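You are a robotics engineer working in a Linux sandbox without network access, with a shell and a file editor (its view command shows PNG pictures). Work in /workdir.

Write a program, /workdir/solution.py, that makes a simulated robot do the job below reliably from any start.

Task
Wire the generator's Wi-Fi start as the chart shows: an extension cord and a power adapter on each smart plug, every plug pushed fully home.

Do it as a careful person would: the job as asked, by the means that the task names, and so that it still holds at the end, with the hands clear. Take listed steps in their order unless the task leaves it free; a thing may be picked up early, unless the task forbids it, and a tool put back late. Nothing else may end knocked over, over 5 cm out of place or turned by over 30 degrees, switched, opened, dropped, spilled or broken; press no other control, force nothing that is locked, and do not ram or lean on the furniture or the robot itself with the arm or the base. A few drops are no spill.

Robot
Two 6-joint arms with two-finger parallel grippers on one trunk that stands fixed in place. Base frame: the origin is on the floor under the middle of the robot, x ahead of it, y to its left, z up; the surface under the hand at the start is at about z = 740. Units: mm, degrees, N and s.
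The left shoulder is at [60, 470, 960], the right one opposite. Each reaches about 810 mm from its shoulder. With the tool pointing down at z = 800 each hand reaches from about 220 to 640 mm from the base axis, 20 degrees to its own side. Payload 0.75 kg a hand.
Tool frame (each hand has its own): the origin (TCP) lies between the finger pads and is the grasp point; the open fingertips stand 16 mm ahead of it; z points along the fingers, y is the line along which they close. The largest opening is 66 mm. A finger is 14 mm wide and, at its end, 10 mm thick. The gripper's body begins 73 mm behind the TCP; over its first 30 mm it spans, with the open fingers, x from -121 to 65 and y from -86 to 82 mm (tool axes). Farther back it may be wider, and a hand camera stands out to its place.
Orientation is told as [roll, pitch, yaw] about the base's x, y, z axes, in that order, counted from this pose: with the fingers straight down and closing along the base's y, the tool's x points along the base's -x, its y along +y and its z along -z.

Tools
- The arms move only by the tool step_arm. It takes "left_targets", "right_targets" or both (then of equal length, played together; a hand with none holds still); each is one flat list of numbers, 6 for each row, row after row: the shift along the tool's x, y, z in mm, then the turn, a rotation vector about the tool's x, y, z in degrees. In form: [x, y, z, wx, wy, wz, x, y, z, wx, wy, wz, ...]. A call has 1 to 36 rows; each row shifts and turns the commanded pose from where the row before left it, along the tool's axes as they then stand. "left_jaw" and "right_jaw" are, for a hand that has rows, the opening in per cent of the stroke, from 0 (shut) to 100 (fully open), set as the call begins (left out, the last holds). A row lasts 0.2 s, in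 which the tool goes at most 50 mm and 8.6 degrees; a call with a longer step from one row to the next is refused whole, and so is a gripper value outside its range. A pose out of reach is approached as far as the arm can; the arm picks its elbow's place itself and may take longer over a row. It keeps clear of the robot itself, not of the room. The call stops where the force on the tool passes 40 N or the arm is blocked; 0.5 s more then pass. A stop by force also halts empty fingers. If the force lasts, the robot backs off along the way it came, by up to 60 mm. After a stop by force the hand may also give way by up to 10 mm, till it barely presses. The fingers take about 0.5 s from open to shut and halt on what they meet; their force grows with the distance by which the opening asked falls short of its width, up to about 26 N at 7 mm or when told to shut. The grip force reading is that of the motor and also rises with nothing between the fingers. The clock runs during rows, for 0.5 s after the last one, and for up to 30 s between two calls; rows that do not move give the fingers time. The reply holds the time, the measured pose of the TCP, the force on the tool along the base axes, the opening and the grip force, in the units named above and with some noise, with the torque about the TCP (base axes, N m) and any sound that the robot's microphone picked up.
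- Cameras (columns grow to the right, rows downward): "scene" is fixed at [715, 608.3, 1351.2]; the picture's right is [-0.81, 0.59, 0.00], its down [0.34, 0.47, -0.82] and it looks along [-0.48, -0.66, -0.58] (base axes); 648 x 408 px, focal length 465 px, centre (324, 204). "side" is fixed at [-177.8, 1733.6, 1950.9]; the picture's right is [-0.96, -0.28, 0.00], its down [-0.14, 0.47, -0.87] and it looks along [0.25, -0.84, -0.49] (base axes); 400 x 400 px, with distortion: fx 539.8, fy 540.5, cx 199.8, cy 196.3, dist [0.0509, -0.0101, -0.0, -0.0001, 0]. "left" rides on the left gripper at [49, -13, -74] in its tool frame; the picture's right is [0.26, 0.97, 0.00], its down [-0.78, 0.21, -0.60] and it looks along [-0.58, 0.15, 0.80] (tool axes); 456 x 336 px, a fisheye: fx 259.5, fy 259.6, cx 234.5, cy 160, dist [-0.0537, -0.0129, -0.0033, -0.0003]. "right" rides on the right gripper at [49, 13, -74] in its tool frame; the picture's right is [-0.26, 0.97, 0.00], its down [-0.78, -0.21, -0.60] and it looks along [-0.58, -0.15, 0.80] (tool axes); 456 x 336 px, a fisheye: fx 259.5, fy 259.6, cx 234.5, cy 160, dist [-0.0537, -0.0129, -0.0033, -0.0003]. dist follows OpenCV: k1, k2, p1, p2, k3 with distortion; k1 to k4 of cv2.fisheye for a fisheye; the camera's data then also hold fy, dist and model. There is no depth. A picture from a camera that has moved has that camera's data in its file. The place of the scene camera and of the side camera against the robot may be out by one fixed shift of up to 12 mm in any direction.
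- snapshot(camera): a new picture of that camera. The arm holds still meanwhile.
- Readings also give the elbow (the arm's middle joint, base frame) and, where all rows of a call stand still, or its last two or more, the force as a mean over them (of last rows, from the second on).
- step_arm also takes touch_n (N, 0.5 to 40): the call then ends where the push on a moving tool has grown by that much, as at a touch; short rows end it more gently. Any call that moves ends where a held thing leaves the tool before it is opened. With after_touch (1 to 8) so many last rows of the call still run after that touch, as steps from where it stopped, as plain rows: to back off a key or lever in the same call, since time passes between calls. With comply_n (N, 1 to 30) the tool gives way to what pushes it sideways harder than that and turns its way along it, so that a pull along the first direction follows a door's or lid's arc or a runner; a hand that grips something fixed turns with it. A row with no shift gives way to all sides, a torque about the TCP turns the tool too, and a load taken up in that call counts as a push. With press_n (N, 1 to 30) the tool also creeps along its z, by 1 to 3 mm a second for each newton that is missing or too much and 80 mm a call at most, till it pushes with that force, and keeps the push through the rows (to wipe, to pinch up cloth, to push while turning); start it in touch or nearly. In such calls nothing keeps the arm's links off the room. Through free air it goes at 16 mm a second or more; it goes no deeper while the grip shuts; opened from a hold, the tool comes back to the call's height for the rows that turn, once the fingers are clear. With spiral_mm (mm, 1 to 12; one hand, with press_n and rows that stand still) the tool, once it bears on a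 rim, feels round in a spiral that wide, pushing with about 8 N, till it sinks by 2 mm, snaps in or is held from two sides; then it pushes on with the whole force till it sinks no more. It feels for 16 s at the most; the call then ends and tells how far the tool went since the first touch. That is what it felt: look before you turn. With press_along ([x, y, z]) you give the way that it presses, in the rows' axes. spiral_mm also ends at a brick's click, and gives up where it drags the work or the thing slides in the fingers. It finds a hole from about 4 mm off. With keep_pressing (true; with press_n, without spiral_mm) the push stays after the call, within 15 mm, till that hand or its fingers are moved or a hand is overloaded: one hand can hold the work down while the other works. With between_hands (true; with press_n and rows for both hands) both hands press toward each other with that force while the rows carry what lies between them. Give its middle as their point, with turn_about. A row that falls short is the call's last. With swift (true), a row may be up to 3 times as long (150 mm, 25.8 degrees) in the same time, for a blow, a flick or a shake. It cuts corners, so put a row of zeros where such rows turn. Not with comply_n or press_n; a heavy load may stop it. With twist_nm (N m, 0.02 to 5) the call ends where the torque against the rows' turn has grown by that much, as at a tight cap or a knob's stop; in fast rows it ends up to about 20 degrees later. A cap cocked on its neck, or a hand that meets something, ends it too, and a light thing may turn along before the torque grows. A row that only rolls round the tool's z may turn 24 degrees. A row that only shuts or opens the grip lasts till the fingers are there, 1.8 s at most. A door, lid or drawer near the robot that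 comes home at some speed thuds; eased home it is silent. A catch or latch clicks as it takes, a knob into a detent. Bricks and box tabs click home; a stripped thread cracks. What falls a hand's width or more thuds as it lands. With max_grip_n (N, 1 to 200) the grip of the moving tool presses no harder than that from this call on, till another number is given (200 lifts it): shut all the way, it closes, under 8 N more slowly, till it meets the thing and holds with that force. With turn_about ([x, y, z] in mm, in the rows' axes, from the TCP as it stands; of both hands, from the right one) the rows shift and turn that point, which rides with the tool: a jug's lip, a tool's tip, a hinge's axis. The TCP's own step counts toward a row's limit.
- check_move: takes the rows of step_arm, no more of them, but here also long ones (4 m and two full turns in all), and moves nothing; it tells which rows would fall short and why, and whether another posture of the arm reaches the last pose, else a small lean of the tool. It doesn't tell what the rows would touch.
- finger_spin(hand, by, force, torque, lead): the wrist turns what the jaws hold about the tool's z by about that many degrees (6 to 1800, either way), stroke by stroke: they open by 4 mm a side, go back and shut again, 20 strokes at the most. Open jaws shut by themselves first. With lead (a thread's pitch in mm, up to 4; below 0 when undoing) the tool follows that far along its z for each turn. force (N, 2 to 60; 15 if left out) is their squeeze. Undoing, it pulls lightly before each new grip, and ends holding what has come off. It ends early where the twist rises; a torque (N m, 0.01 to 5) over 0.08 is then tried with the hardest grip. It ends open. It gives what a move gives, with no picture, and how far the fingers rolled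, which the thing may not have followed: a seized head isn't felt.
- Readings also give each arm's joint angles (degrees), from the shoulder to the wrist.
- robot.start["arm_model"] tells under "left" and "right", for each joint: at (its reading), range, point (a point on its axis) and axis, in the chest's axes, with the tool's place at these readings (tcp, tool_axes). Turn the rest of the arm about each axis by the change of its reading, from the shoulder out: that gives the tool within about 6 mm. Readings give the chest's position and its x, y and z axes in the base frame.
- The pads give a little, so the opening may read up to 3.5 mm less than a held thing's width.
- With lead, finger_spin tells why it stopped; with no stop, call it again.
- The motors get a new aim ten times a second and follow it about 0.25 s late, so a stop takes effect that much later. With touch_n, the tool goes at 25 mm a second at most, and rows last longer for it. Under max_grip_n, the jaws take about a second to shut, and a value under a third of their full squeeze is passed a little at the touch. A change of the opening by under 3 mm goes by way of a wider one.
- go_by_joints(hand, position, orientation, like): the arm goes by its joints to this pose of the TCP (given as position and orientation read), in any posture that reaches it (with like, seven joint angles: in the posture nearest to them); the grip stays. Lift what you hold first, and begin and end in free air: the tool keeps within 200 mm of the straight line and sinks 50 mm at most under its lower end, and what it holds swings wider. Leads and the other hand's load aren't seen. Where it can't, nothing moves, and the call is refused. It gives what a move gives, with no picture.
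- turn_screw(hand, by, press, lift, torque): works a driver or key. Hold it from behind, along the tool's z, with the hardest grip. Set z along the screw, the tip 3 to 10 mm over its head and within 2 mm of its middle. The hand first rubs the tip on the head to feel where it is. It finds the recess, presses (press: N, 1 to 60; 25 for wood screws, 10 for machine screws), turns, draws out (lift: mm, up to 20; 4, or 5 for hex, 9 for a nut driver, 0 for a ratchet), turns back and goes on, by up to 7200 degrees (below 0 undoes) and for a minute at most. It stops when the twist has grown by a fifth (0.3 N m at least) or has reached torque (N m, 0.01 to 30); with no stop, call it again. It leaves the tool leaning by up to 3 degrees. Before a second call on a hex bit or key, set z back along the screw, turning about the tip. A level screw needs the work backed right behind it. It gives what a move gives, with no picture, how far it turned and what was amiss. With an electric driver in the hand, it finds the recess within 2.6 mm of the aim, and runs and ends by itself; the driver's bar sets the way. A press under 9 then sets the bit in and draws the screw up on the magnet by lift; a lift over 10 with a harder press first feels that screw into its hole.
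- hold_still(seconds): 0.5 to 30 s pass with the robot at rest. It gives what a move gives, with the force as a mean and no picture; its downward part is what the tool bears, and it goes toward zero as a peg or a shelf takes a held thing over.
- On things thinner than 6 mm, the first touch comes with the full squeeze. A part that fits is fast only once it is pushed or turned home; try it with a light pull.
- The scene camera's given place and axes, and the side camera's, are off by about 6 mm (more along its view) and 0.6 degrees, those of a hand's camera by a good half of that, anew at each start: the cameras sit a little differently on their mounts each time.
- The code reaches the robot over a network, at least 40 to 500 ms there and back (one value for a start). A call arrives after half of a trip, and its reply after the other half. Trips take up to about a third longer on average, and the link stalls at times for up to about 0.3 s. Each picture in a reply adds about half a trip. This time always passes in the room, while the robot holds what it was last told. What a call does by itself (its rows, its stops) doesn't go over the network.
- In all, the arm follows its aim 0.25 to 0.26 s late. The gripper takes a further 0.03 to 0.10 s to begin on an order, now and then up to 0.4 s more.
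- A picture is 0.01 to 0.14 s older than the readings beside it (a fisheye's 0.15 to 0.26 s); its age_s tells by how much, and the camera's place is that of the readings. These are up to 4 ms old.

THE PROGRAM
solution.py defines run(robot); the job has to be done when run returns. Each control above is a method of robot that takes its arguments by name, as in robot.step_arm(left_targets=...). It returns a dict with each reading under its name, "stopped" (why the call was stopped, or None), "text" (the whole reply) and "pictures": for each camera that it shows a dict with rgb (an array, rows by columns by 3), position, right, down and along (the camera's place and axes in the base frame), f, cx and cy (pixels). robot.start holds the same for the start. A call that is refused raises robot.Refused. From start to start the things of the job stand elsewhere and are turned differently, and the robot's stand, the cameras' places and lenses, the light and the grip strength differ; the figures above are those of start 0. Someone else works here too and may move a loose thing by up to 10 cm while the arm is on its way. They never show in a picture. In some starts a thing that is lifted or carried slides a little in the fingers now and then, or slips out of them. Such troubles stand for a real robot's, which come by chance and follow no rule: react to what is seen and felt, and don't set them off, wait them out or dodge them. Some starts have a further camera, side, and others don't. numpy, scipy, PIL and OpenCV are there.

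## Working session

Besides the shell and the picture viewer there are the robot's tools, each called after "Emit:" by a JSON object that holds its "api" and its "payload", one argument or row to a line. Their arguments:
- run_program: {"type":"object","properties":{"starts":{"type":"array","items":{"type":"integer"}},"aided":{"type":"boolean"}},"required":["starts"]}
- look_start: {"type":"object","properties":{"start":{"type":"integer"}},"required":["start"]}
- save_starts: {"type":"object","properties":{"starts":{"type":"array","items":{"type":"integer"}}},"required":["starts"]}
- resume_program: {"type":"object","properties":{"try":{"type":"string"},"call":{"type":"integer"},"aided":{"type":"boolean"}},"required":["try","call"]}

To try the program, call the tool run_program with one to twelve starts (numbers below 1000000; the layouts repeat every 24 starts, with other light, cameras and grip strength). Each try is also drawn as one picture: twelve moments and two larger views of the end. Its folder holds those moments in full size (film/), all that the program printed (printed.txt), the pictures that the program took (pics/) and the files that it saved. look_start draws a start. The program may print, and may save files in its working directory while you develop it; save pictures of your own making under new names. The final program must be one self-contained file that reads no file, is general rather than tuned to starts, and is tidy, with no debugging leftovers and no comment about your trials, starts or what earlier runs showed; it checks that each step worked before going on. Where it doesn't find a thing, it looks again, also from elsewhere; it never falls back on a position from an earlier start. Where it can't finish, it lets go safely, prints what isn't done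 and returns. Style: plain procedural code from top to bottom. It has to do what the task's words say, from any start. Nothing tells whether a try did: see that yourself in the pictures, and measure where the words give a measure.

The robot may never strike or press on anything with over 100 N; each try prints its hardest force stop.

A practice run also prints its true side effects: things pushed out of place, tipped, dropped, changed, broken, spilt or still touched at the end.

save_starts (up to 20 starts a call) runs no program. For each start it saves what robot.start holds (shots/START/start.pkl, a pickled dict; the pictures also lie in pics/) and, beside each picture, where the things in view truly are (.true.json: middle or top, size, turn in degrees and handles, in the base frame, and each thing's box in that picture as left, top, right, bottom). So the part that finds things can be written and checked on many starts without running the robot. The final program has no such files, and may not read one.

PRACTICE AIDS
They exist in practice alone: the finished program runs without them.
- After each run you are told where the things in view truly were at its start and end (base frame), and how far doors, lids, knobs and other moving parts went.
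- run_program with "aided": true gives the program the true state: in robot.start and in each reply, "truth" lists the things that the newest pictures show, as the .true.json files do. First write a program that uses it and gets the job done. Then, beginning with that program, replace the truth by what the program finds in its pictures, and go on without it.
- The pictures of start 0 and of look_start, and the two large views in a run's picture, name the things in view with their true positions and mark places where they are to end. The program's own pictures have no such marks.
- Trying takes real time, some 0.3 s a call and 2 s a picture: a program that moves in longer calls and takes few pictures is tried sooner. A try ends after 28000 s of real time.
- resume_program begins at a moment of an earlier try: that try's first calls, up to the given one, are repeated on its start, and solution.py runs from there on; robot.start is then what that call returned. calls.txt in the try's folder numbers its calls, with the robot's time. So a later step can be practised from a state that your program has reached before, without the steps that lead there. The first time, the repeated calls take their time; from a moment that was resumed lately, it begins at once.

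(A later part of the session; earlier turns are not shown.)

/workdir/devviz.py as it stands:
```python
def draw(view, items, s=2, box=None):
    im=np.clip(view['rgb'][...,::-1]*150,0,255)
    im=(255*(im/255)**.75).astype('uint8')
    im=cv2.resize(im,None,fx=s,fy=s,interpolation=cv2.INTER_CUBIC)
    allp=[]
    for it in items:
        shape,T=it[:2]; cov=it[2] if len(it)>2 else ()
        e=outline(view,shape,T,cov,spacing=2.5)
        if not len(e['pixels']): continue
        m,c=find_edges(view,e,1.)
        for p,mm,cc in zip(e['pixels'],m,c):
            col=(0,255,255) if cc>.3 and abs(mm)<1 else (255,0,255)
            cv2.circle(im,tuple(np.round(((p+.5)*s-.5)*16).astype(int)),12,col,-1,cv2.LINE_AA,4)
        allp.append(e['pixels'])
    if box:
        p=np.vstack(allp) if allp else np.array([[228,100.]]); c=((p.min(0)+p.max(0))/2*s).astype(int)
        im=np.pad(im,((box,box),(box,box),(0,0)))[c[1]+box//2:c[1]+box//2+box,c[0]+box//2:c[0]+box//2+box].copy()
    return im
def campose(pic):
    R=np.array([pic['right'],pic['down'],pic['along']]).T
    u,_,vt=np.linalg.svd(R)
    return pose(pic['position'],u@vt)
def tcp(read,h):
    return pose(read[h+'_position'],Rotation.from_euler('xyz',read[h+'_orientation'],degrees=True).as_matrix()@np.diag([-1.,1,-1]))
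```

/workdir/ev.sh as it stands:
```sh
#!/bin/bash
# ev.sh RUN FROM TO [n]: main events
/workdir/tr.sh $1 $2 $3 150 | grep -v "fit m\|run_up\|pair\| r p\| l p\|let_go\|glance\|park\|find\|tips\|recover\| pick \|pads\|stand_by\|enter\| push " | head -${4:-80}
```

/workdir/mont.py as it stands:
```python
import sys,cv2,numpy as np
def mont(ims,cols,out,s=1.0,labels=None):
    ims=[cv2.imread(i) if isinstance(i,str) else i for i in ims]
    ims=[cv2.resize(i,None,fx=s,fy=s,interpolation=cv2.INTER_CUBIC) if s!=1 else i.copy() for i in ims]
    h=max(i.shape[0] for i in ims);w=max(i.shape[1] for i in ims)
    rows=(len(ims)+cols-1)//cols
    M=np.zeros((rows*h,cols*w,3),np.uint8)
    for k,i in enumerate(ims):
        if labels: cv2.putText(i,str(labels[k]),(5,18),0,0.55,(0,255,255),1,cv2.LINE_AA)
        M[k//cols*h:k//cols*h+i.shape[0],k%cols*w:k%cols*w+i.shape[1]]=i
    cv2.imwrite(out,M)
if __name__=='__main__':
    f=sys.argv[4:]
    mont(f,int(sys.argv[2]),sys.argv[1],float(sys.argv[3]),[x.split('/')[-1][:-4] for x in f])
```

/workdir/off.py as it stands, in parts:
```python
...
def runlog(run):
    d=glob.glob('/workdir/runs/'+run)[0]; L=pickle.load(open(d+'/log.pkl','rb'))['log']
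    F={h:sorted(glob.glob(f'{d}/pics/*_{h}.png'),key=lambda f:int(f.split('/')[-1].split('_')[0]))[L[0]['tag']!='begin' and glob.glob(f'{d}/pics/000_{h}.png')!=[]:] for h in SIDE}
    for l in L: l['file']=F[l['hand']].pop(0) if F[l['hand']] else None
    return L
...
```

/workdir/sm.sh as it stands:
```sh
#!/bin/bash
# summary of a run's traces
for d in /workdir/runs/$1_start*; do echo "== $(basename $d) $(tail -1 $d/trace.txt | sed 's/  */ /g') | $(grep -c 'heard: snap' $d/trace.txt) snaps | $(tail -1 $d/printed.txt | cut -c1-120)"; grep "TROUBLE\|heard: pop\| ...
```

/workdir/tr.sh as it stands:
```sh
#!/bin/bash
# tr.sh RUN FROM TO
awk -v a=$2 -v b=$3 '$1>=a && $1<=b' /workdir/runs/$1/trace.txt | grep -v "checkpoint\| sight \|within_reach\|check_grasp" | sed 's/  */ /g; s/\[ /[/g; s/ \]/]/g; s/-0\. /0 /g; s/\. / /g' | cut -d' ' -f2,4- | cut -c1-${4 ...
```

View /workdir/v/a.png

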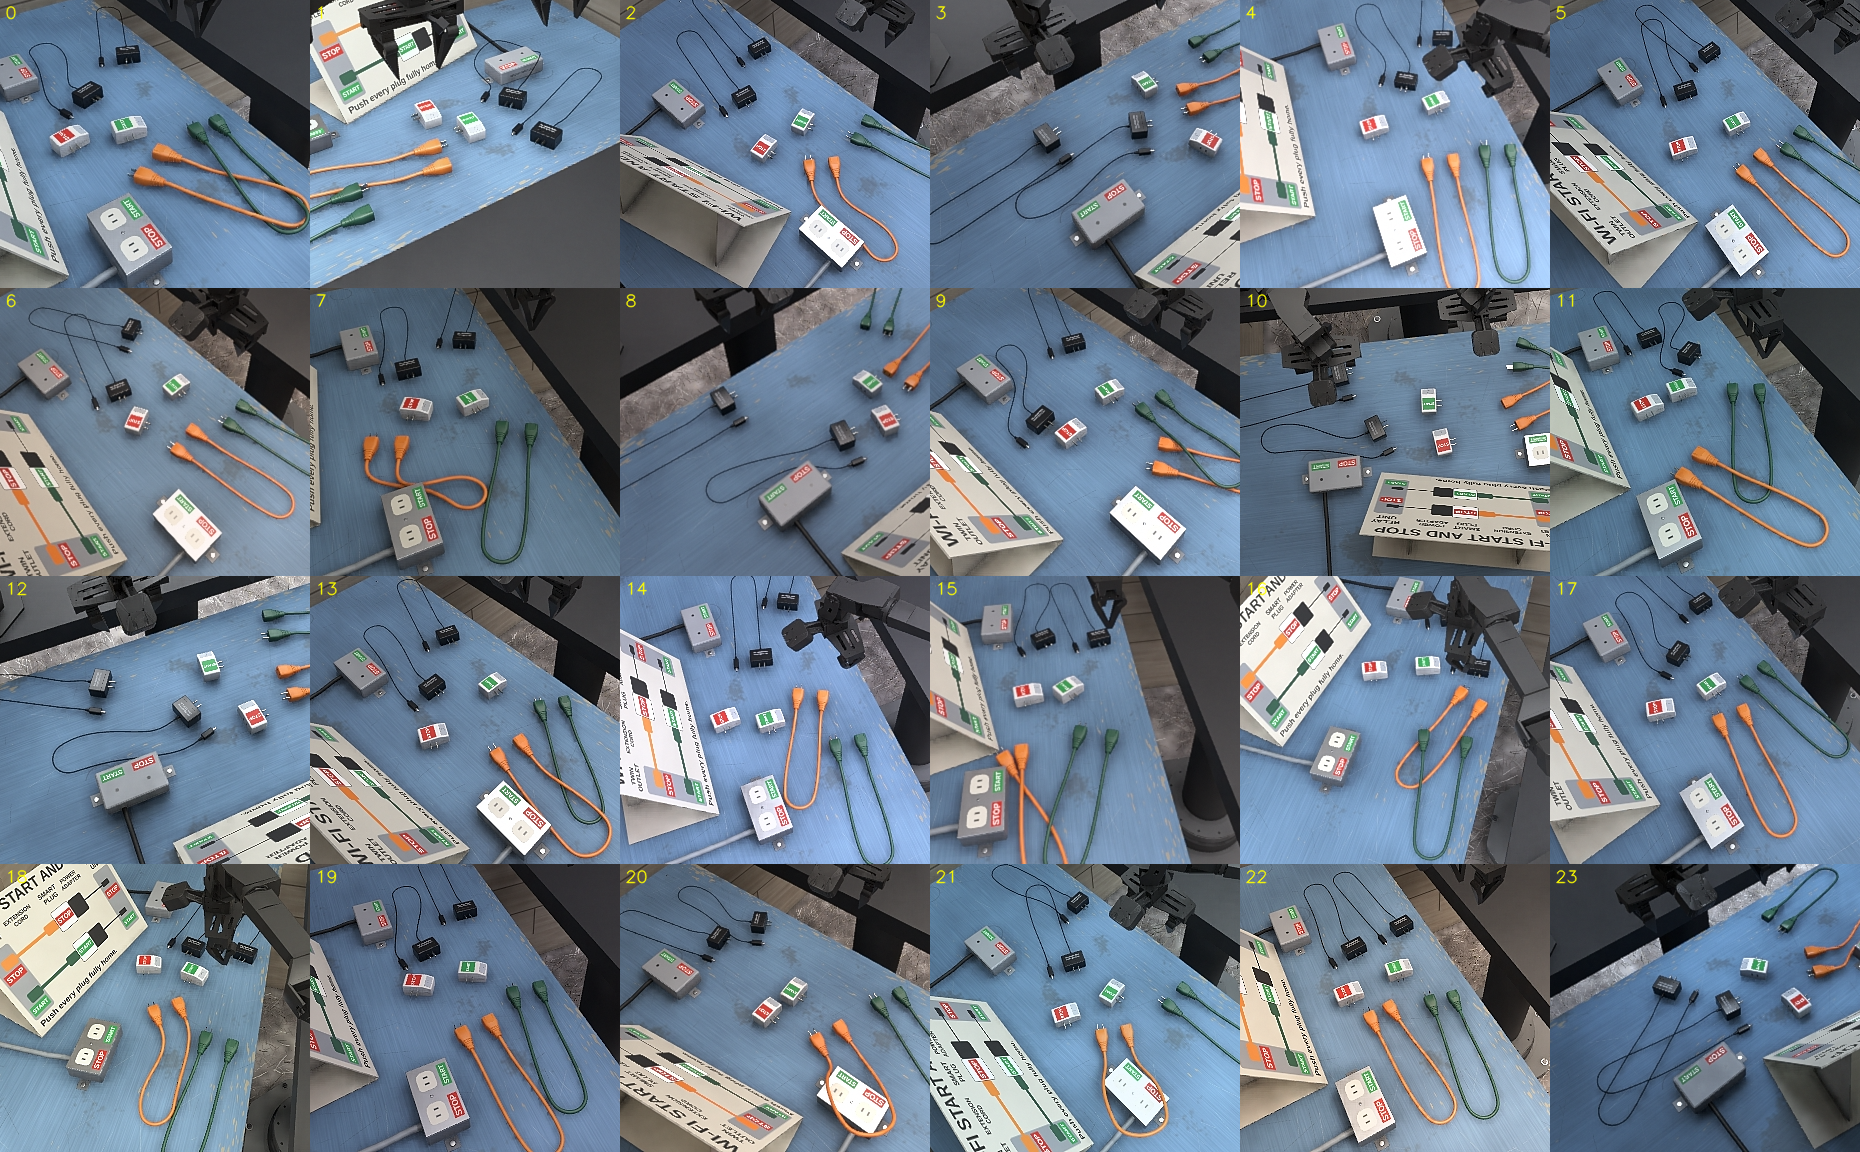

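```bash
cd /workdir && python3 show.py 037_start63 '[305,307,320,324,338,340,349,351,353,367,369,378,380,382,404,406]' 1 '(0,0,456,336)'; ./tr.sh 037_start63 345 368 | head -40
```

```text
345 opening 6.2
345 put_down left [460 160 750.]/-81
347 let_go left
349 find left orange socket
349 glance left orange socket [459.8 171.9 753.3] 0 200
351 glance left orange socket [459.8 171.9 753.3] -50 270
353 glance left orange socket [399.8 241.9 753.3] 0 250
355 glance left orange socket [399.8 101.9 753.3] 0 250
357 glance left orange socket [529.8 171.9 753.3] -90 250
359 glance left orange socket [320 0 740.] 0 280
361 glance left orange socket [320 170 740.] 0 280
363 glance left orange socket [320 340 740.] 0 280
365 glance left orange socket [450 0 740.] 0 280
367 fetch orange socket  0 left
367 park right
367 take left orange socket G((-75, 0) f180 s0 t0) False
```

View /workdir/v/a.png

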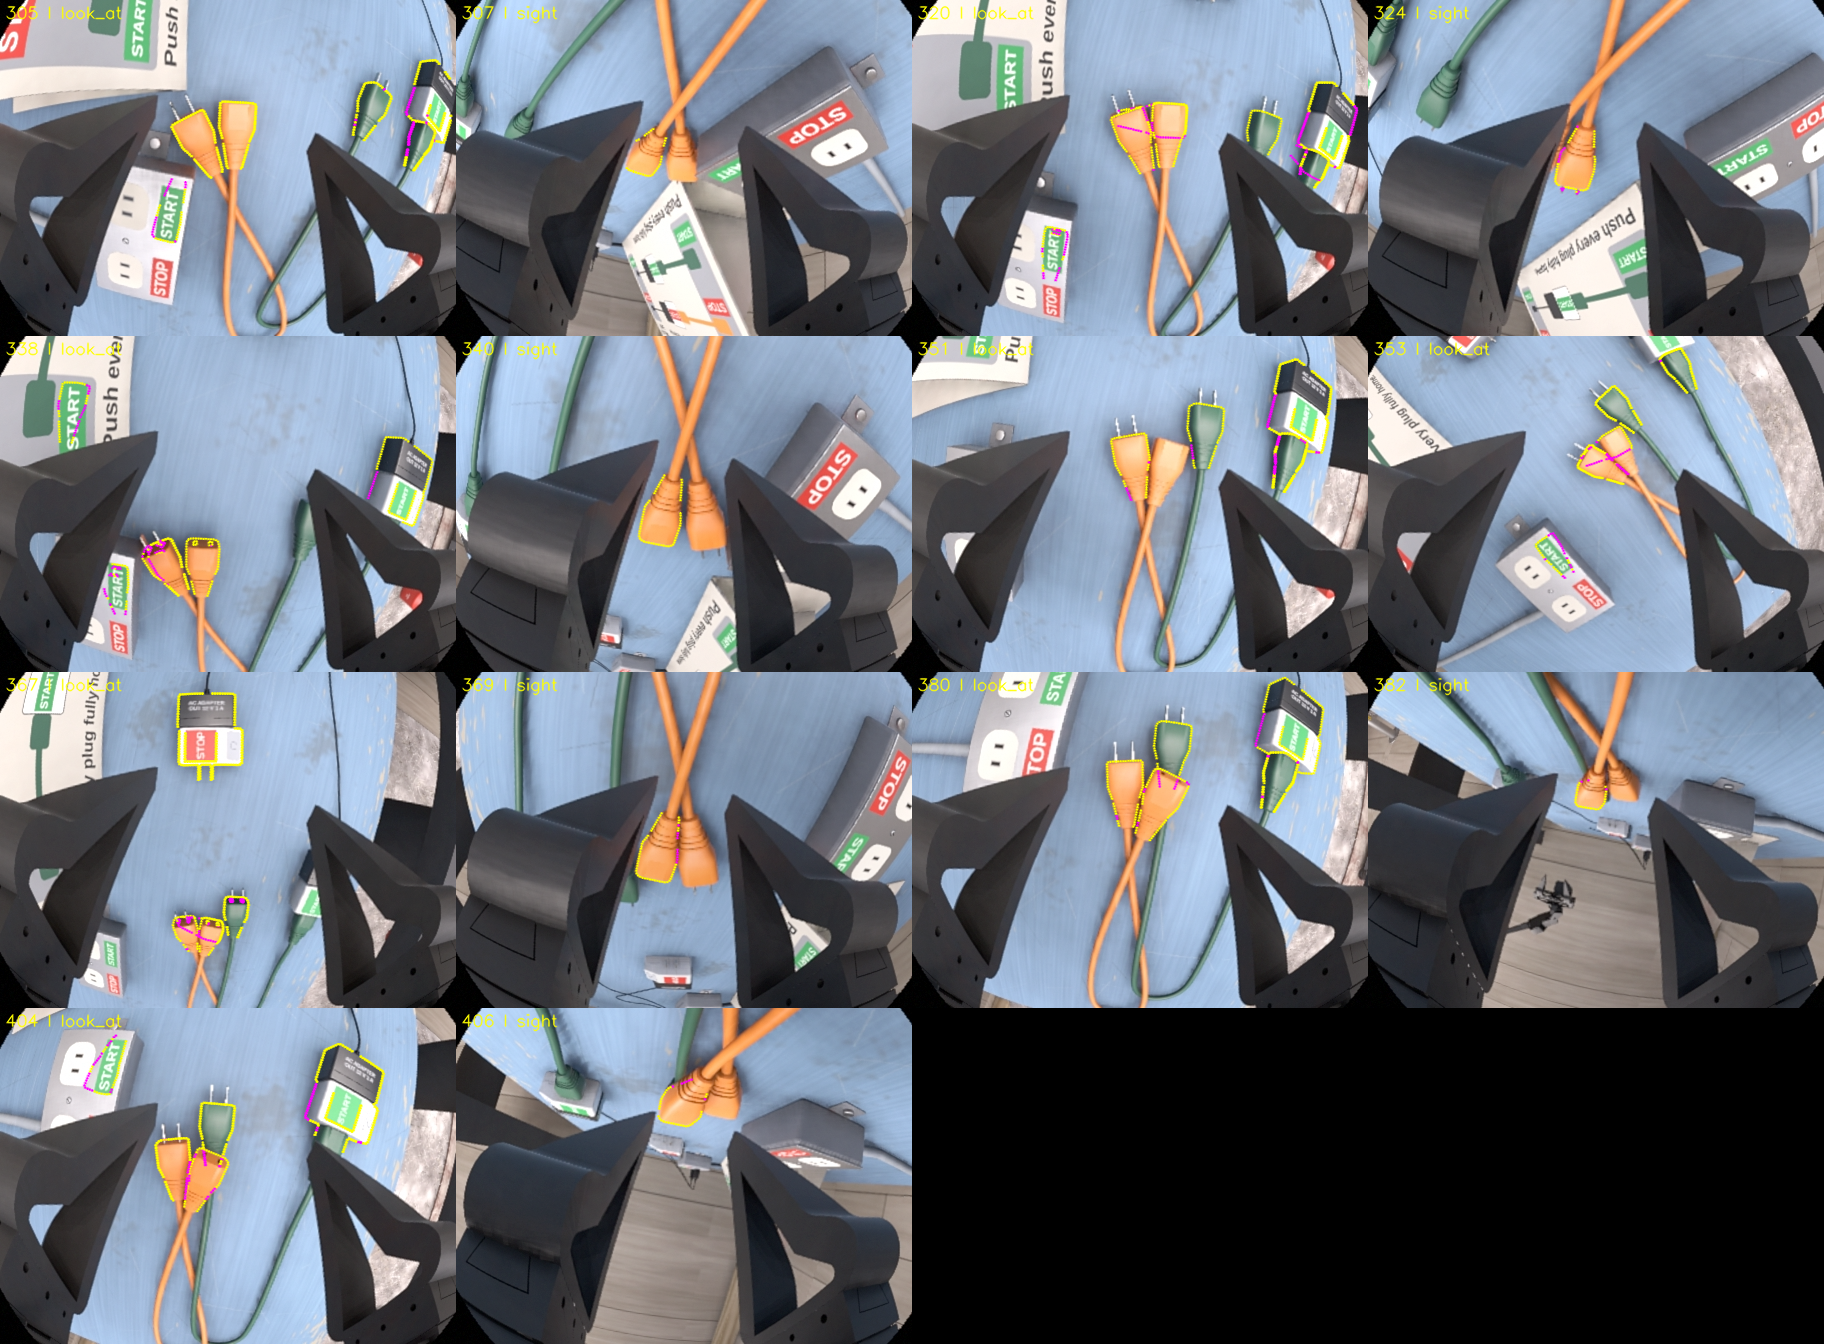

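```bash
cd /workdir && ./sm.sh 037 3; ./sm.sh 036 0; ./ev.sh 037_start81 380 640 100
```

```text
== 037_start58  691 1505 end: real 2571 s, cpu 149 s, mem 381 | 8 snaps | Everything is plugged in.
518 the green plug is not where it was
549 something is in the way at the green plug
578 something is in the way at the green plug
== 037_start60  453 880 end: real 1671 s, cpu 81 s, mem 249 | 8 snaps | Everything is plugged in.
== 037_start61  503 908 end: real 1697 s, cpu 85 s, mem 246 | 8 snaps | Everything is plugged in.
== 037_start62  450 861 end: real 1752 s, cpu 81 s, mem 247 | 8 snaps | Everything is plugged in.
== 037_start63 1470 3153 end: real 4520 s, cpu 377 s, mem 252 | 6 snaps | Not plugged in: orange plug, green plug.
398 the hand does not settle over the orange socket
600 the orange plug is nowhere to be seen
651 the orange plug is nowhere to be seen
== 037_start64  521 1252 end: real 2084 s, cpu 112 s, mem 246 | 8 snaps | Everything is plugged in.
445 stopped in row 1 (left hand): the force on the tool passed its limit at 40 N
== 037_start79  800 1782 end: real 2783 s, cpu 168 s, mem 383 | 8 snaps | Everything is plugged in.
494 the orange plug is out of reach
660 the green plug is out of reach
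693 something is in the way at the green plug
== 037_start81  997 2197 end: real 3171 s, cpu 205 s, mem 247 | 7 snaps | Not plugged in: orange socket.
400 something is in the way at the orange socket
420 something is in the way at the orange socket
463 something is in the way at the orange socket
== 037_start83  586 1186 end: real 2158 s, cpu 99 s, mem 248 | 8 snaps | Everything is plugged in.
38 the START barrel is not seen at the relay
== 036_start48  608 1220 end: real 1858 s, cpu 116 s, mem 247 | 8 snaps | Everything is plugged in.
== 036_start49  461 863 end: real 1374 s, cpu 86 s, mem 249 | 8 snaps | Everything is plugged in.
== 036_start50  627 1466 end: real 2099 s, cpu 156 s, mem 248 | 8 snaps | Everything is plugged in.
== 036_start51  520 1027 end: real 1629 s, cpu 90 s, mem 247 | 8 snaps | Everything is plugged in.
== 036_start52  459 1022 end: real 1593 s, cpu 84 s, mem 246 | 8 snaps | Everything is plugged in.
== 036_start53  423 828 end: real 1458 s, cpu 84 s, mem 249 | 8 snaps | Everything is plugged in.
== 036_start54  431 806 end: real 1354 s, cpu 83 s, mem 241 | 8 snaps | Everything is plugged in.
== 036_start56  496 1014 end: real 1579 s, cpu 84 s, mem 242 | 8 snaps | Everything is plugged in.
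== 036_start57  583 1366 end: real 1968 s, cpu 99 s, mem 246 | 7 snaps | Not plugged in: green plug.
388 before shutting: miss (base) [0.5 0.6 -0.3] F [-1.8 0.1 0.8]
390 opening 61.4
394 take left orange socket G((-14, 0) f0 s0 t39) True
399 before shutting: miss (base) [1.4 -3 5.1] F [-5.1 6.1 11.5]
400 TROUBLE something is in the way at the orange socket
402 lay_down right
402 put_down right [469 -93 756.]/90
410 join orange socket 0 red smart plug [0 0 0.]/180
412 fetch orange socket  0 left
412 take left orange socket G((-40, 0) f180 s0 t-12) False
419 before shutting: miss (base) [1.8 -1 5.4] F [-4.7 8.5 9.6]
420 TROUBLE something is in the way at the orange socket
424 join orange socket 0 red smart plug [0 0 0.]/180
426 fetch orange socket  0 left
426 take left orange socket G((-75, 0) f180 s0 t-12) False
431 before shutting: miss (base) [0.1 1.1 3.] F [-7.3 9.9 9.9]
433 opening 10.7
433 put_down left [328 109 750.]/-78
442 take right red smart plug G((-18.5, 5.1) f0 s0 t35) True
449 before shutting: miss (base) [-0.3 0.8 -0.1] F [-2.5 -1.6 2.2]
451 opening 61.1
455 take left orange socket G((-14, 0) f0 s0 t35) True
462 before shutting: miss (base) [2 -2.2 5.3] F [-5.9 7.5 12.7]
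463 TROUBLE something is in the way at the orange socket
465 lay_down right
465 put_down right [456 -127 756.]/91
473 plug_into_box orange plug outlet STOP
473 uncover left orange plug
475 take left orange plug G((-14, 0) f0 s0 t35) True
480 before shutting: miss (base) [-0.8 -1.1 -0.1] F [-1.8 1.5 1.3]
482 opening 25.5
484 insert left outlet [0 31 0.]/180
563 TEXT ['heard: snap']
566 plug_into_box green plug outlet START
566 uncover left green plug
569 fetch green plug  0 left
569 take left green plug G((-105, 0) f180 s0 t0) False
578 TEXT ['stopped in row 6 (left hand): the force on the tool passed its limit at 41 N (the readings are from after the stop); the commanded pose is 
578 TROUBLE stopped in row 6 (left hand): the force on the tool passed its limit at 41 N (the readings are from after the stop); the commanded pose is
582 plug_into_box green plug outlet START
582 uncover left green plug
584 fetch green plug  0 left
584 fetch green plug  8 left
584 take left green plug G((-40, 0) f180 s-12 t-35) False
591 before shutting: miss (base) [3 -0.3 3.6] F [-2.5 7 7.6]
592 TEXT ['stopped in row 1 (left hand): the force on the tool passed its limit at 40 N (the readings are from after the stop); the commanded pose is 
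592 TROUBLE stopped in row 1 (left hand): the force on the tool passed its limit at 40 N (the readings are from after the stop); the commanded pose is
596 plug_into_box green plug outlet START
596 uncover left green plug
598 fetch green plug  0 left
598 fetch green plug  8 left
598 take left green plug G((-40, 0) f0 s-12 t24) False
603 before shutting: miss (base) [2.1 1 3.8] F [-4.9 9.7 10.3]
604 TEXT ['stopped in row 1 (left hand): the force on the tool passed its limit at 40 N (the readings are from after the stop); the commanded pose is 
604 TROUBLE stopped in row 1 (left hand): the force on the tool passed its limit at 40 N (the readings are from after the stop); the commanded pose is
608 join orange socket 0 red smart plug [0 0 0.]/180
```

```bash
cd /workdir && ./tr.sh 037_start81 392 399 | grep -i "fit\|glance"; python3 show.py 037_start81 '[394,396,398,412,414,426,428,455,457,459,475,569,571,584,586,598]' 1 '(0,0,456,336)'
```

```text
392 glance left orange socket [383.1 62.7 750.5] 0 200
396 fit m0.93 sh1.00 d [-1 0.9 0.6 -1.2 1 -0.4]
398 fit m0.90 sh1.00 d [-0.4 0.1 0.5 1.2 1.1 0.2]
```

View /workdir/v/a.png

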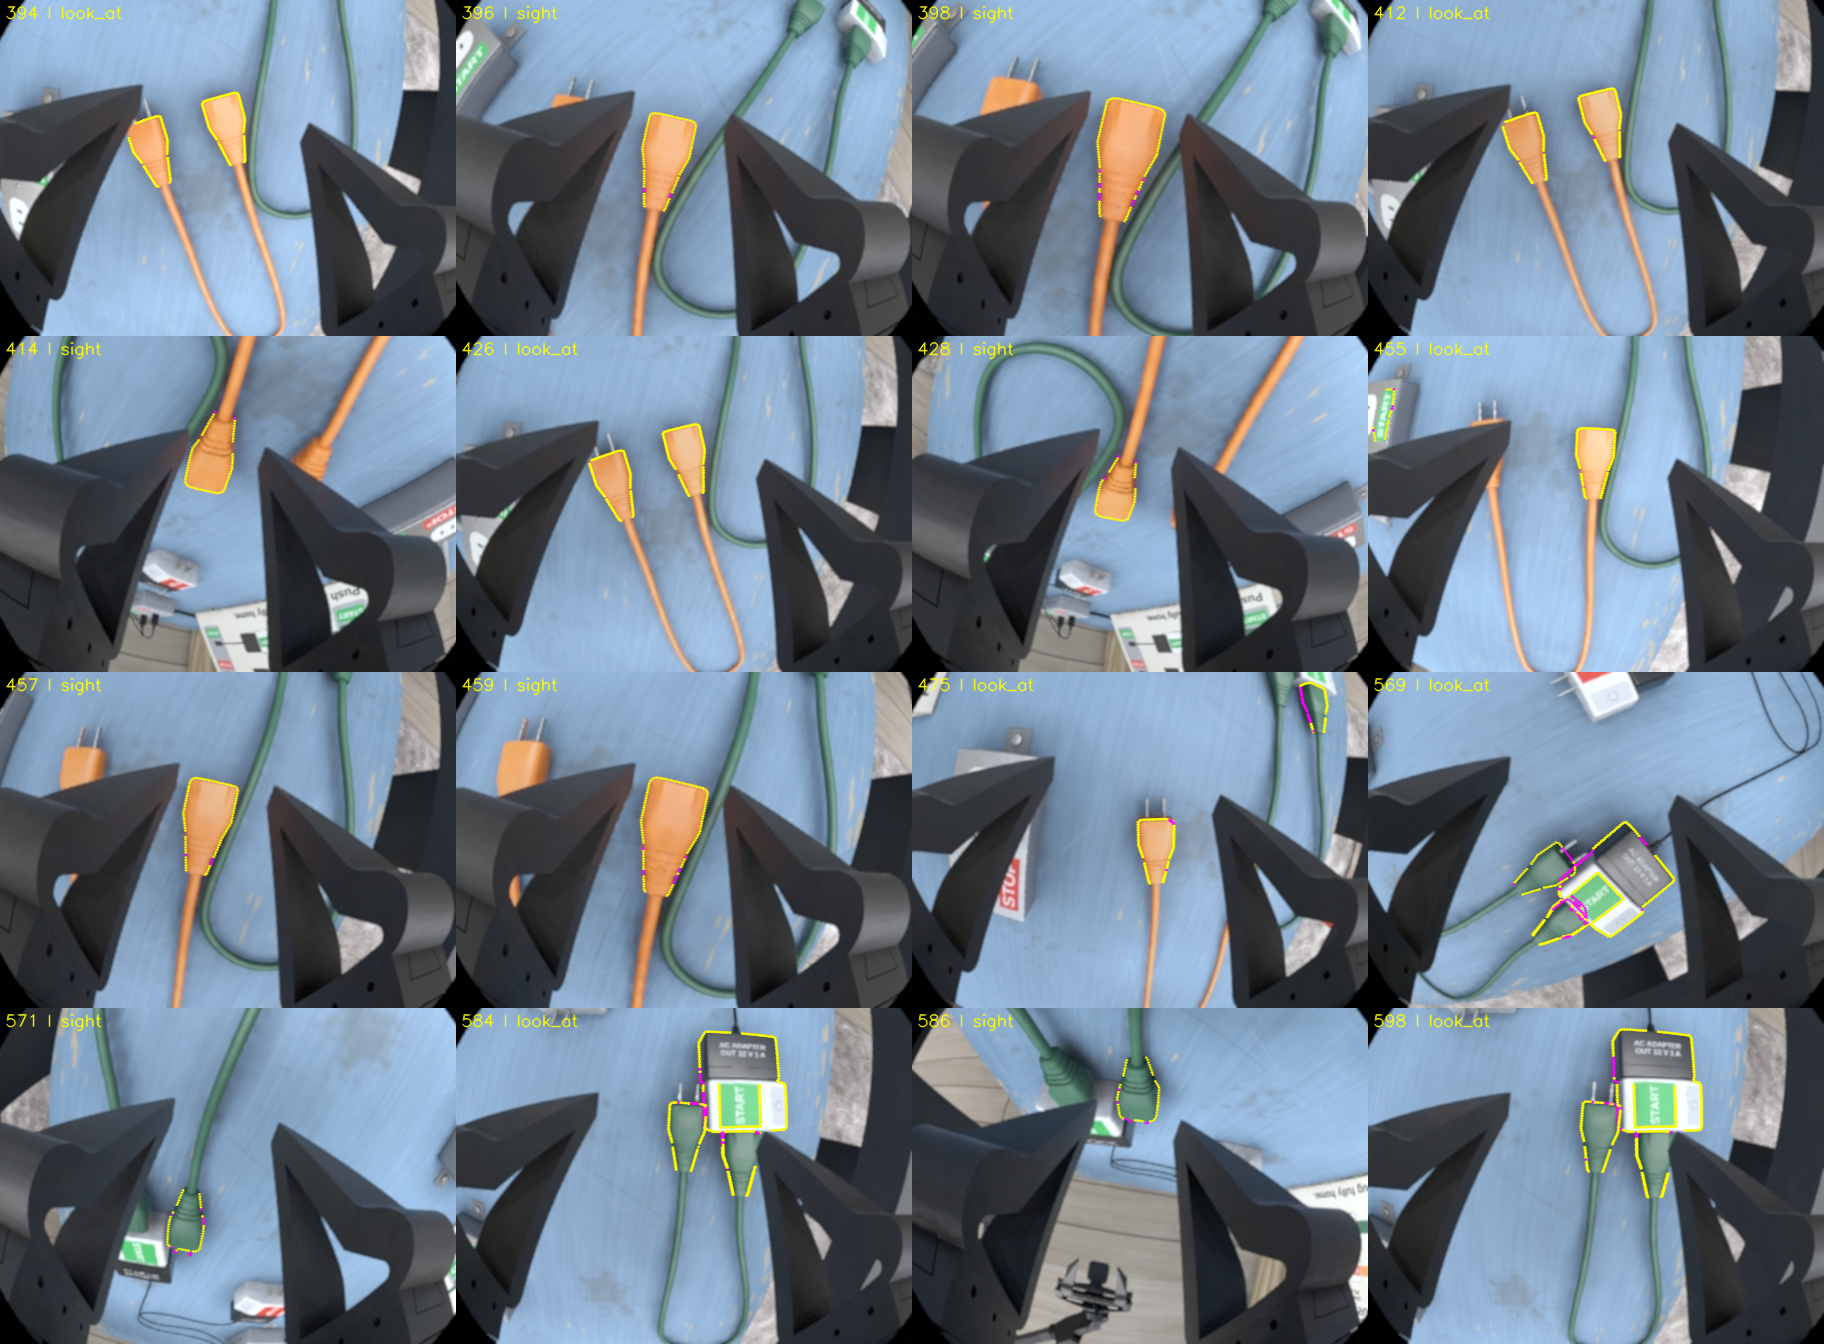

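```bash
cd /workdir && awk '$1>=566 && $1<=606' runs/037_start81/trace.txt | grep -v checkpoint | sed 's/  */ /g' | cut -c1-420 | grep -v "park\|let_go" | head -70; sed -n '575,580p' runs/037_start81/calls.txt | cut -c1-300
```

```text
 566 1216 plug_into_box green plug outlet START
 566 1216 uncover left green plug
 566 1216 pick left green plug
 566 1216 within_reach left green plug 0
 566 1216 find left green plug
 566 1216 glance left green plug [ 370.4 -114.4 750.5] 0 200
 569 1226 fetch green plug . 0 left
 569 1226 take left green plug G((-105, 0) f180 s0 t0) False
 570 1234 sight left green plug 30 0.4
 571 1234 fit m0.69 sh1.00 d [-0.3 -0.2 2.1 -1.8 -1.3 1.9]
 572 1238 run_up miss [ 3.6 3.3 -0.2 -1.1 0.8 0.3]
 572 1238 sight left green plug 6 0.4
 573 1238 fit m0.74 sh1.00 d [-1. 0.3 1.5 -3.1 -2.2 0.1]
 574 1242 run_up miss [ 2. 0.7 0.4 -0. 0.2 0.1]
 574 1242 sight left green plug 6 0.4
 575 1242 fit m0.73 sh1.00 d [-0.9 -0.3 1.2 -0.3 -1.8 -0.4]
 576 1246 run_up miss [ 0.2 2.1 -0.8 -0.5 0.1 0.3]
 576 1246 sight left green plug 6 0.4
 577 1246 fit m0.77 sh1.00 d [-0.6 0.2 0.7 0.6 -0.7 -0.1]
 578 1246 TEXT ['stopped in row 6 (left hand): the force on the tool passed its limit at 41 N (the readings are from after the stop); the commanded pose is now the measured one']
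 578 1249 TROUBLE stopped in row 6 (left hand): the force on the tool passed its limit at 41 N (the readings are from after the stop); the commanded pose is now the measured one
 578 1249 recover
 582 1261 plug_into_box green plug outlet START
 582 1261 uncover left green plug
 582 1261 pick left green plug
 582 1261 within_reach left green plug 0
 582 1261 find left green plug
 582 1261 glance left green plug [335.3 -51.7 750.5] 0 200
 584 1266 fetch green plug . 0 left
 584 1266 fetch green plug . 8 left
 584 1266 take left green plug G((-40, 0) f180 s-12 t-35) False
 585 1274 sight left green plug 30 0.4
 586 1274 fit m0.66 sh1.00 d [ 0.8 0.3 0.9 2.6 0.2 -0. ]
 587 1279 run_up miss [-2.1 1.3 -2.3 0.3 0.1 0. ]
 587 1279 sight left green plug 6 0.4
 588 1279 fit m0.69 sh1.00 d [-2.4 0.5 1.4 0.3 -0.2 0.1]
 589 1283 run_up miss [ 1.7 -1.6 -0. -0.1 0.2 -0.3]
 589 1283 sight left green plug 6 0.4
 590 1283 fit m0.69 sh1.00 d [-2.1 0.1 1. -0.5 0.1 0. ]
 591 1286 before shutting: miss (base) [ 3. -0.3 3.6] F [-2.5 7. 7.6]
 592 1286 TEXT ['stopped in row 1 (left hand): the force on the tool passed its limit at 40 N (the readings are from after the stop); the commanded pose is now the measured one']
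 592 1287 TROUBLE stopped in row 1 (left hand): the force on the tool passed its limit at 40 N (the readings are from after the stop); the commanded pose is now the measured one
 592 1287 recover
 596 1300 plug_into_box green plug outlet START
 596 1300 uncover left green plug
 596 1300 pick left green plug
 596 1300 within_reach left green plug 0
 596 1300 find left green plug
 596 1300 glance left green plug [335.5 -52.1 750.5] 0 200
 598 1304 fetch green plug . 0 left
 598 1304 fetch green plug . 8 left
 598 1304 take left green plug G((-40, 0) f0 s-12 t24) False
 599 1308 sight left green plug 30 0.4
 600 1308 fit m0.80 sh0.97 d [ 0.5 0.6 1.4 -0. 0. 0.3]
 601 1312 run_up miss [-1. -0.2 0.7 -0.1 0.4 -0.2]
 601 1312 sight left green plug 6 0.4
 602 1312 fit m0.82 sh1.00 d [-0. 0. 1.4 0.9 -0. 0.2]
 603 1314 before shutting: miss (base) [2.1 1. 3.8] F [-4.9 9.7 10.3]
 604 1314 TEXT ['stopped in row 1 (left hand): the force on the tool passed its limit at 40 N (the readings are from after the stop); the commanded pose is now the measured one']
 604 1316 TROUBLE stopped in row 1 (left hand): the force on the tool passed its limit at 40 N (the readings are from after the stop); the commanded pose is now the measured one
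 604 1316 recover
575 1242.3 s snapshot
576 1246.2 s step_arm
577 1246.5 s snapshot
578 1249.1 s step_arm
579 1250.5 s step_arm
580 1252.5 s step_arm
```

```bash
cd /workdir && cat > s45.py <<'E'
import glob,re,numpy as np
for d in sorted(glob.glob('runs/03[567]*')):
    L=open(d+'/trace.txt').read().split('\n'); tk=None;fit=None
    for i,l in enumerate(L):
        if ' take ' in l: tk=re.sub(' +',' ',l.split('take')[1])
        if ' fit m' in l: fit=re.sub(' +',' ',l.split(' d ')[1])
        if 'before shutting' in l:
            v=[float(x) for x in re.findall(r'-?\d+\.\d*',l.split('(base)')[1])]
            nxt=[re.sub(' +',' ',x)[:70] for x in L[i+1:i+4] if 'opening' in x or 'TROUBLE' in x][:1]
            if v[5]>6 or v[2]>2.5 or 'TROUBLE' in str(nxt): print(d[5:8],d[14:],l.split()[0],tk,v,nxt)
E
python3 s45.py | cut -c1-200; grep -c "before shutting" runs/03[567]*/trace.txt | awk -F: '{s+=$2} END{print s}'
```

```text
036 48 57  right STOP barrel G((-12, 0) f0 s0 t0) False [-0.4, 0.8, 0.3, 1.5, 2.1, 7.5] [' 59 133 opening 12.0']
036 48 187  right green smart plug G((-18.5, 5.1) f0 s0 t32) True [-0.1, -1.6, 0.0, -2.0, -4.3, 6.1] [' 189 392 opening 62.5']
036 48 553  left green plug G((-40, 0) f0 s0 t24) False [-0.4, 0.5, 2.4, -5.7, 3.8, 9.8] [' 555 1116 opening 19.0']
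036 57 577  left green plug G((-14, 0) f0 s0 t29) True [0.9, -5.0, -11.9, -6.0, 3.2, 5.8] [' 578 1352 TROUBLE the green plug has come out of the outlet']
037 58 548  left green plug G((-14, 0) f0 s0 t35) True [4.0, 0.1, 0.7, -1.4, 0.9, 1.9] [' 549 1207 TROUBLE something is in the way at the green plug']
037 58 577  left green plug G((-14, 0) f0 s0 t35) True [3.2, -0.9, 0.7, 0.8, 0.1, 0.6] [' 578 1264 TROUBLE something is in the way at the green plug']
037 58 595  left green plug G((-14, 0) f0 s0 t35) True [5.0, -1.1, 1.5, 0.7, 0.4, 1.7] [' 596 1299 TROUBLE something is in the way at the green plug']
037 58 629  left green plug G((-14, 0) f0 s0 t35) True [3.3, -0.7, 1.7, 0.0, 0.1, 0.9] [' 630 1377 TROUBLE something is in the way at the green plug']
037 60 414  left green plug G((-14, 0) f0 s0 t35) True [0.6, -0.6, 1.2, -3.3, 5.8, 6.9] [' 416 807 opening 25.7']
037 63 312  left orange socket G((-105, 0) f180 s12 t-24) False [0.5, 0.6, 2.9, -6.7, 3.7, 7.9] [' 314 653 opening 6.1']
037 63 343  left orange socket G((-75, 0) f180 s0 t0) False [1.2, 0.3, 2.4, -7.2, 5.8, 6.3] [' 345 734 opening 6.2']
037 64 427  left red smart plug G((-18.5, 5.1) f0 s0 t0) False [2.7, 0.2, 4.7, -5.0, 5.6, 7.4] [' 429 1018 opening 61.2']
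037 79 692  left green plug G((-14, 0) f180 s0 t0) False [-0.0, -0.2, 6.7, -8.1, 7.3, 9.5] [' 693 1547 TROUBLE something is in the way at the green plug']
037 79 725  left green plug G((-75, 0) f180 s0 t0) False [0.3, 0.3, 6.3, -7.2, 6.4, 7.4] [' 726 1623 TROUBLE something is in the way at the green plug']
037 81 399  left orange socket G((-14, 0) f0 s0 t39) True [1.4, -3.0, 5.1, -5.1, 6.1, 11.5] [' 400 853 TROUBLE something is in the way at the orange socket']
037 81 419  left orange socket G((-40, 0) f180 s0 t-12) False [1.8, -1.0, 5.4, -4.7, 8.5, 9.6] [' 420 900 TROUBLE something is in the way at the orange socket']
037 81 431  left orange socket G((-75, 0) f180 s0 t-12) False [0.1, 1.1, 3.0, -7.3, 9.9, 9.9] [' 433 939 opening 10.7']
037 81 462  left orange socket G((-14, 0) f0 s0 t35) True [2.0, -2.2, 5.3, -5.9, 7.5, 12.7] [' 463 1002 TROUBLE something is in the way at the orange socket']
037 81 591  left green plug G((-40, 0) f180 s-12 t-35) False [3.0, -0.3, 3.6, -2.5, 7.0, 7.6] [' 592 1287 TROUBLE stopped in row 1 (left hand): the force on the tool ']
037 81 603  left green plug G((-40, 0) f0 s-12 t24) False [2.1, 1.0, 3.8, -4.9, 9.7, 10.3] [' 604 1316 TROUBLE stopped in row 1 (left hand): the force on the tool ']
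037 81 770  left green plug G((-105, 0) f180 s0 t0) False [0.7, 2.9, 9.7, -13.1, 24.1, 25.2] [' 771 1691 TROUBLE stopped in row 1 (left hand): the force on the tool ']
037 81 784  left green plug G((-75, 0) f180 s0 t12) False [1.3, 0.7, 7.8, -7.8, 17.4, 15.0] [' 785 1729 TROUBLE something is in the way at the green plug']
037 81 796  left green plug G((-40, 0) f180 s-12 t-12) False [2.1, 0.3, 3.6, -2.4, 8.7, 8.5] [' 798 1766 opening 20.5']
333
```

```bash
cd /workdir && ./ev.sh 037_start58 470 690 70; ./tr.sh 037_start58 538 549; ./tr.sh 037_start64 430 446 | cut -c1-160
```

```text
492 TEXT ['heard: snap']
495 plug_into_box green plug outlet START
495 uncover left green plug
501 fetch red smart plug  8 left
501 take left red smart plug G((-18.5, 5.1) f0 s0 t-12) False
508 before shutting: miss (base) [-1 -0.8 0.1] F [-3.8 4.4 1.1]
510 opening 61.1
510 put_down left [516 98 756.]/92
516 fetch green plug  0 left
516 take left green plug G((-75, 0) f180 s0 t0) False
518 TROUBLE the green plug is not where it was
522 plug_into_box green plug outlet START
522 uncover left green plug
528 fetch green plug  0 left
528 take left green plug G((-75, 0) f0 s0 t35) False
535 before shutting: miss (base) [3.7 -1.6 1.7] F [-0.9 0.9 2.6]
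537 opening 6.0
537 put_down left [321 199 750.]/-113
543 take left green plug G((-14, 0) f0 s0 t35) True
548 before shutting: miss (base) [4 0.1 0.7] F [-1.4 0.9 1.9]
549 TROUBLE something is in the way at the green plug
553 plug_into_box green plug outlet START
553 uncover left green plug
559 fetch green plug  0 left
559 take left green plug G((-40, 0) f0 s0 t12) False
564 before shutting: miss (base) [-3.2 2.5 -2.5] F [-2.2 1.4 0.4]
566 opening 23.4
566 put_down left [283 270 750.]/-142
572 take left green plug G((-14, 0) f0 s0 t35) True
577 before shutting: miss (base) [3.2 -0.9 0.7] F [0.8 0.1 0.6]
578 TROUBLE something is in the way at the green plug
582 plug_into_box green plug outlet START
582 uncover left green plug
588 take left green plug G((-14, 0) f0 s0 t35) True
595 before shutting: miss (base) [5 -1.1 1.5] F [0.7 0.4 1.7]
596 TROUBLE something is in the way at the green plug
601 plug_into_box green plug outlet START
601 uncover left green plug
607 fetch green plug  0 left
607 take left green plug G((-75, 0) f180 s0 t0) False
613 before shutting: miss (base) [0 0.6 -0.1] F [0.5 0 2.1]
615 opening 5.3
615 put_down left [340 305 750.]/-159
622 take left green plug G((-14, 0) f0 s0 t35) True
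629 before shutting: miss (base) [3.3 -0.7 1.7] F [0 0.1 0.9]
630 TROUBLE something is in the way at the green plug
634 plug_into_box green plug outlet START
634 uncover left green plug
640 fetch green plug  0 left
640 take left green plug G((-40, 0) f0 s0 t12) False
647 before shutting: miss (base) [1.5 0.1 0.8] F [-1 0.9 1.5]
649 opening 23.0
649 put_down left [387 300 750.]/-106
655 take left green plug G((-14, 0) f0 s0 t35) True
660 before shutting: miss (base) [1.1 -0.5 -0.3] F [-2.5 0.3 0.8]
662 opening 25.5
664 insert left outlet [0 -31 0.]/180
686 TEXT ['heard: snap']
539 let_go left
541 find left green plug
541 glance left green plug [325.1 209.7 752.8] 0 200
543 take left green plug G((-14, 0) f0 s0 t35) True
545 fit m0.88 sh1.00 d [0.3 -0.3 0.8 15 2.3 -1.]
546 run_up miss [0 1.4 -1.7 -0.2 -0.2 0.1]
547 fit m0.86 sh1.00 d [-0.4 1.6 2.4 2.1 1.8 -0.8]
548 before shutting: miss (base) [4 0.1 0.7] F [-1.4 0.9 1.9]
549 TROUBLE something is in the way at the green plug
549 recover
431 let_go left
433 pick left green plug
433 find left green plug
433 glance left green plug [482.6 -53.3 750.5] 0 200
433 glance left green plug [482.6 -53.3 750.5] -50 270
435 fetch green plug  0 left
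435 park right
435 take left green plug G((-40, 0) f180 s0 t-35) False
437 fit m0.84 sh0.84 d [-0.1 1.8 2.4 88.6 -0.4 2.2]
438 run_up miss [1.9 0.7 0.8 0 -0.3 -0.3]
439 fit m0.86 sh0.95 d [-1.1 0.1 -1 0.1 0.9 0.2]
440 before shutting: miss (base) [-0.6 -0.3 -0.2] F [-3.8 4.6 1.2]
442 opening 19.7
442 put_down left [362 -10 750.]/-91
444 let_go left
445 TEXT ['stopped in row 1 (left hand): the force on the tool passed its limit at 40 N (the readings are from after the stop); the commanded pose is 
445 TROUBLE stopped in row 1 (left hand): the force on the tool passed its limit at 40 N (the readings are from after the stop); the commanded pose is
445 recover
446 park right
446 let_go left
```

```bash
cd /workdir && python3 show.py 037_start58 '[475,477,497,499,501,516,518,524,528,530,543,547,559,572,576,588,594,607,622,628,640,655]' .8 '(0,0,456,336)'
```

```text
(no output)
```

View /workdir/v/a.png

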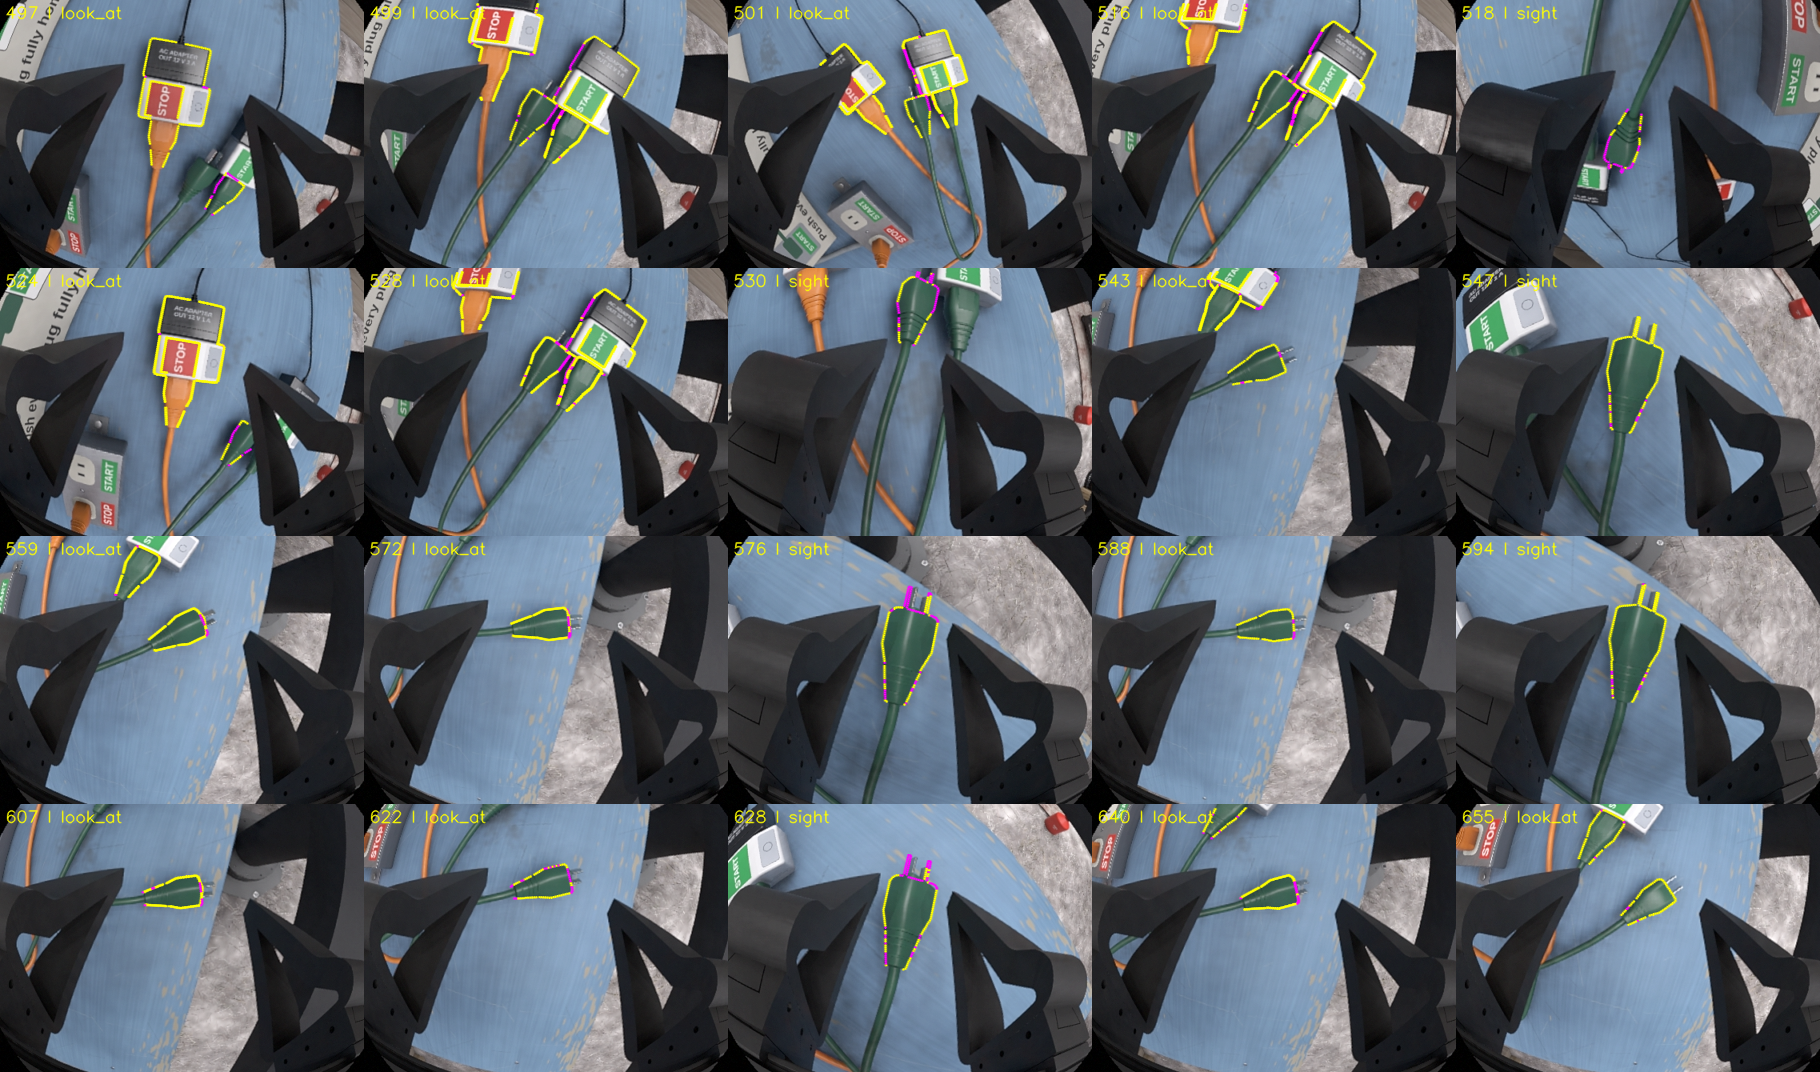

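```bash
cd /workdir && cat > s46.py <<'E'
import sys,glob,re,cv2,numpy as np
from off import runlog,mont
ims=[];lab=[]
for d in sorted(glob.glob('runs/'+sys.argv[1])):
    T=open(d+'/trace.txt').read().split('\n'); L=runlog(d[5:])
    for key in sys.argv[2:]:
        c=[int(l.split()[0]) for l in T if key in l]
        if not c: continue
        l=[l for l in L if l['call']>c[0] and l['hand']=='left'][0]
        end=[int(x.split()[0]) for x in T if ' insert ' in x and int(x.split()[0])>c[0]][:1]
        im=(255*(cv2.imread(l['file'])/255)**.8).astype('uint8')[20:336,40:430]
        ims.append(cv2.resize(im,None,fx=.78,fy=.78,interpolation=cv2.INTER_AREA)); lab.append(f"{d[14:]} {key.split()[-2][0]} {l['call']} +{end[0]-l['call'] if end else '?'}")
mont(ims,6,'v/a.png',1,lab)
E
python3 s46.py '03[67]*' 'pick left orange plug' 'pick left green plug'
```

```text
(no output)
```

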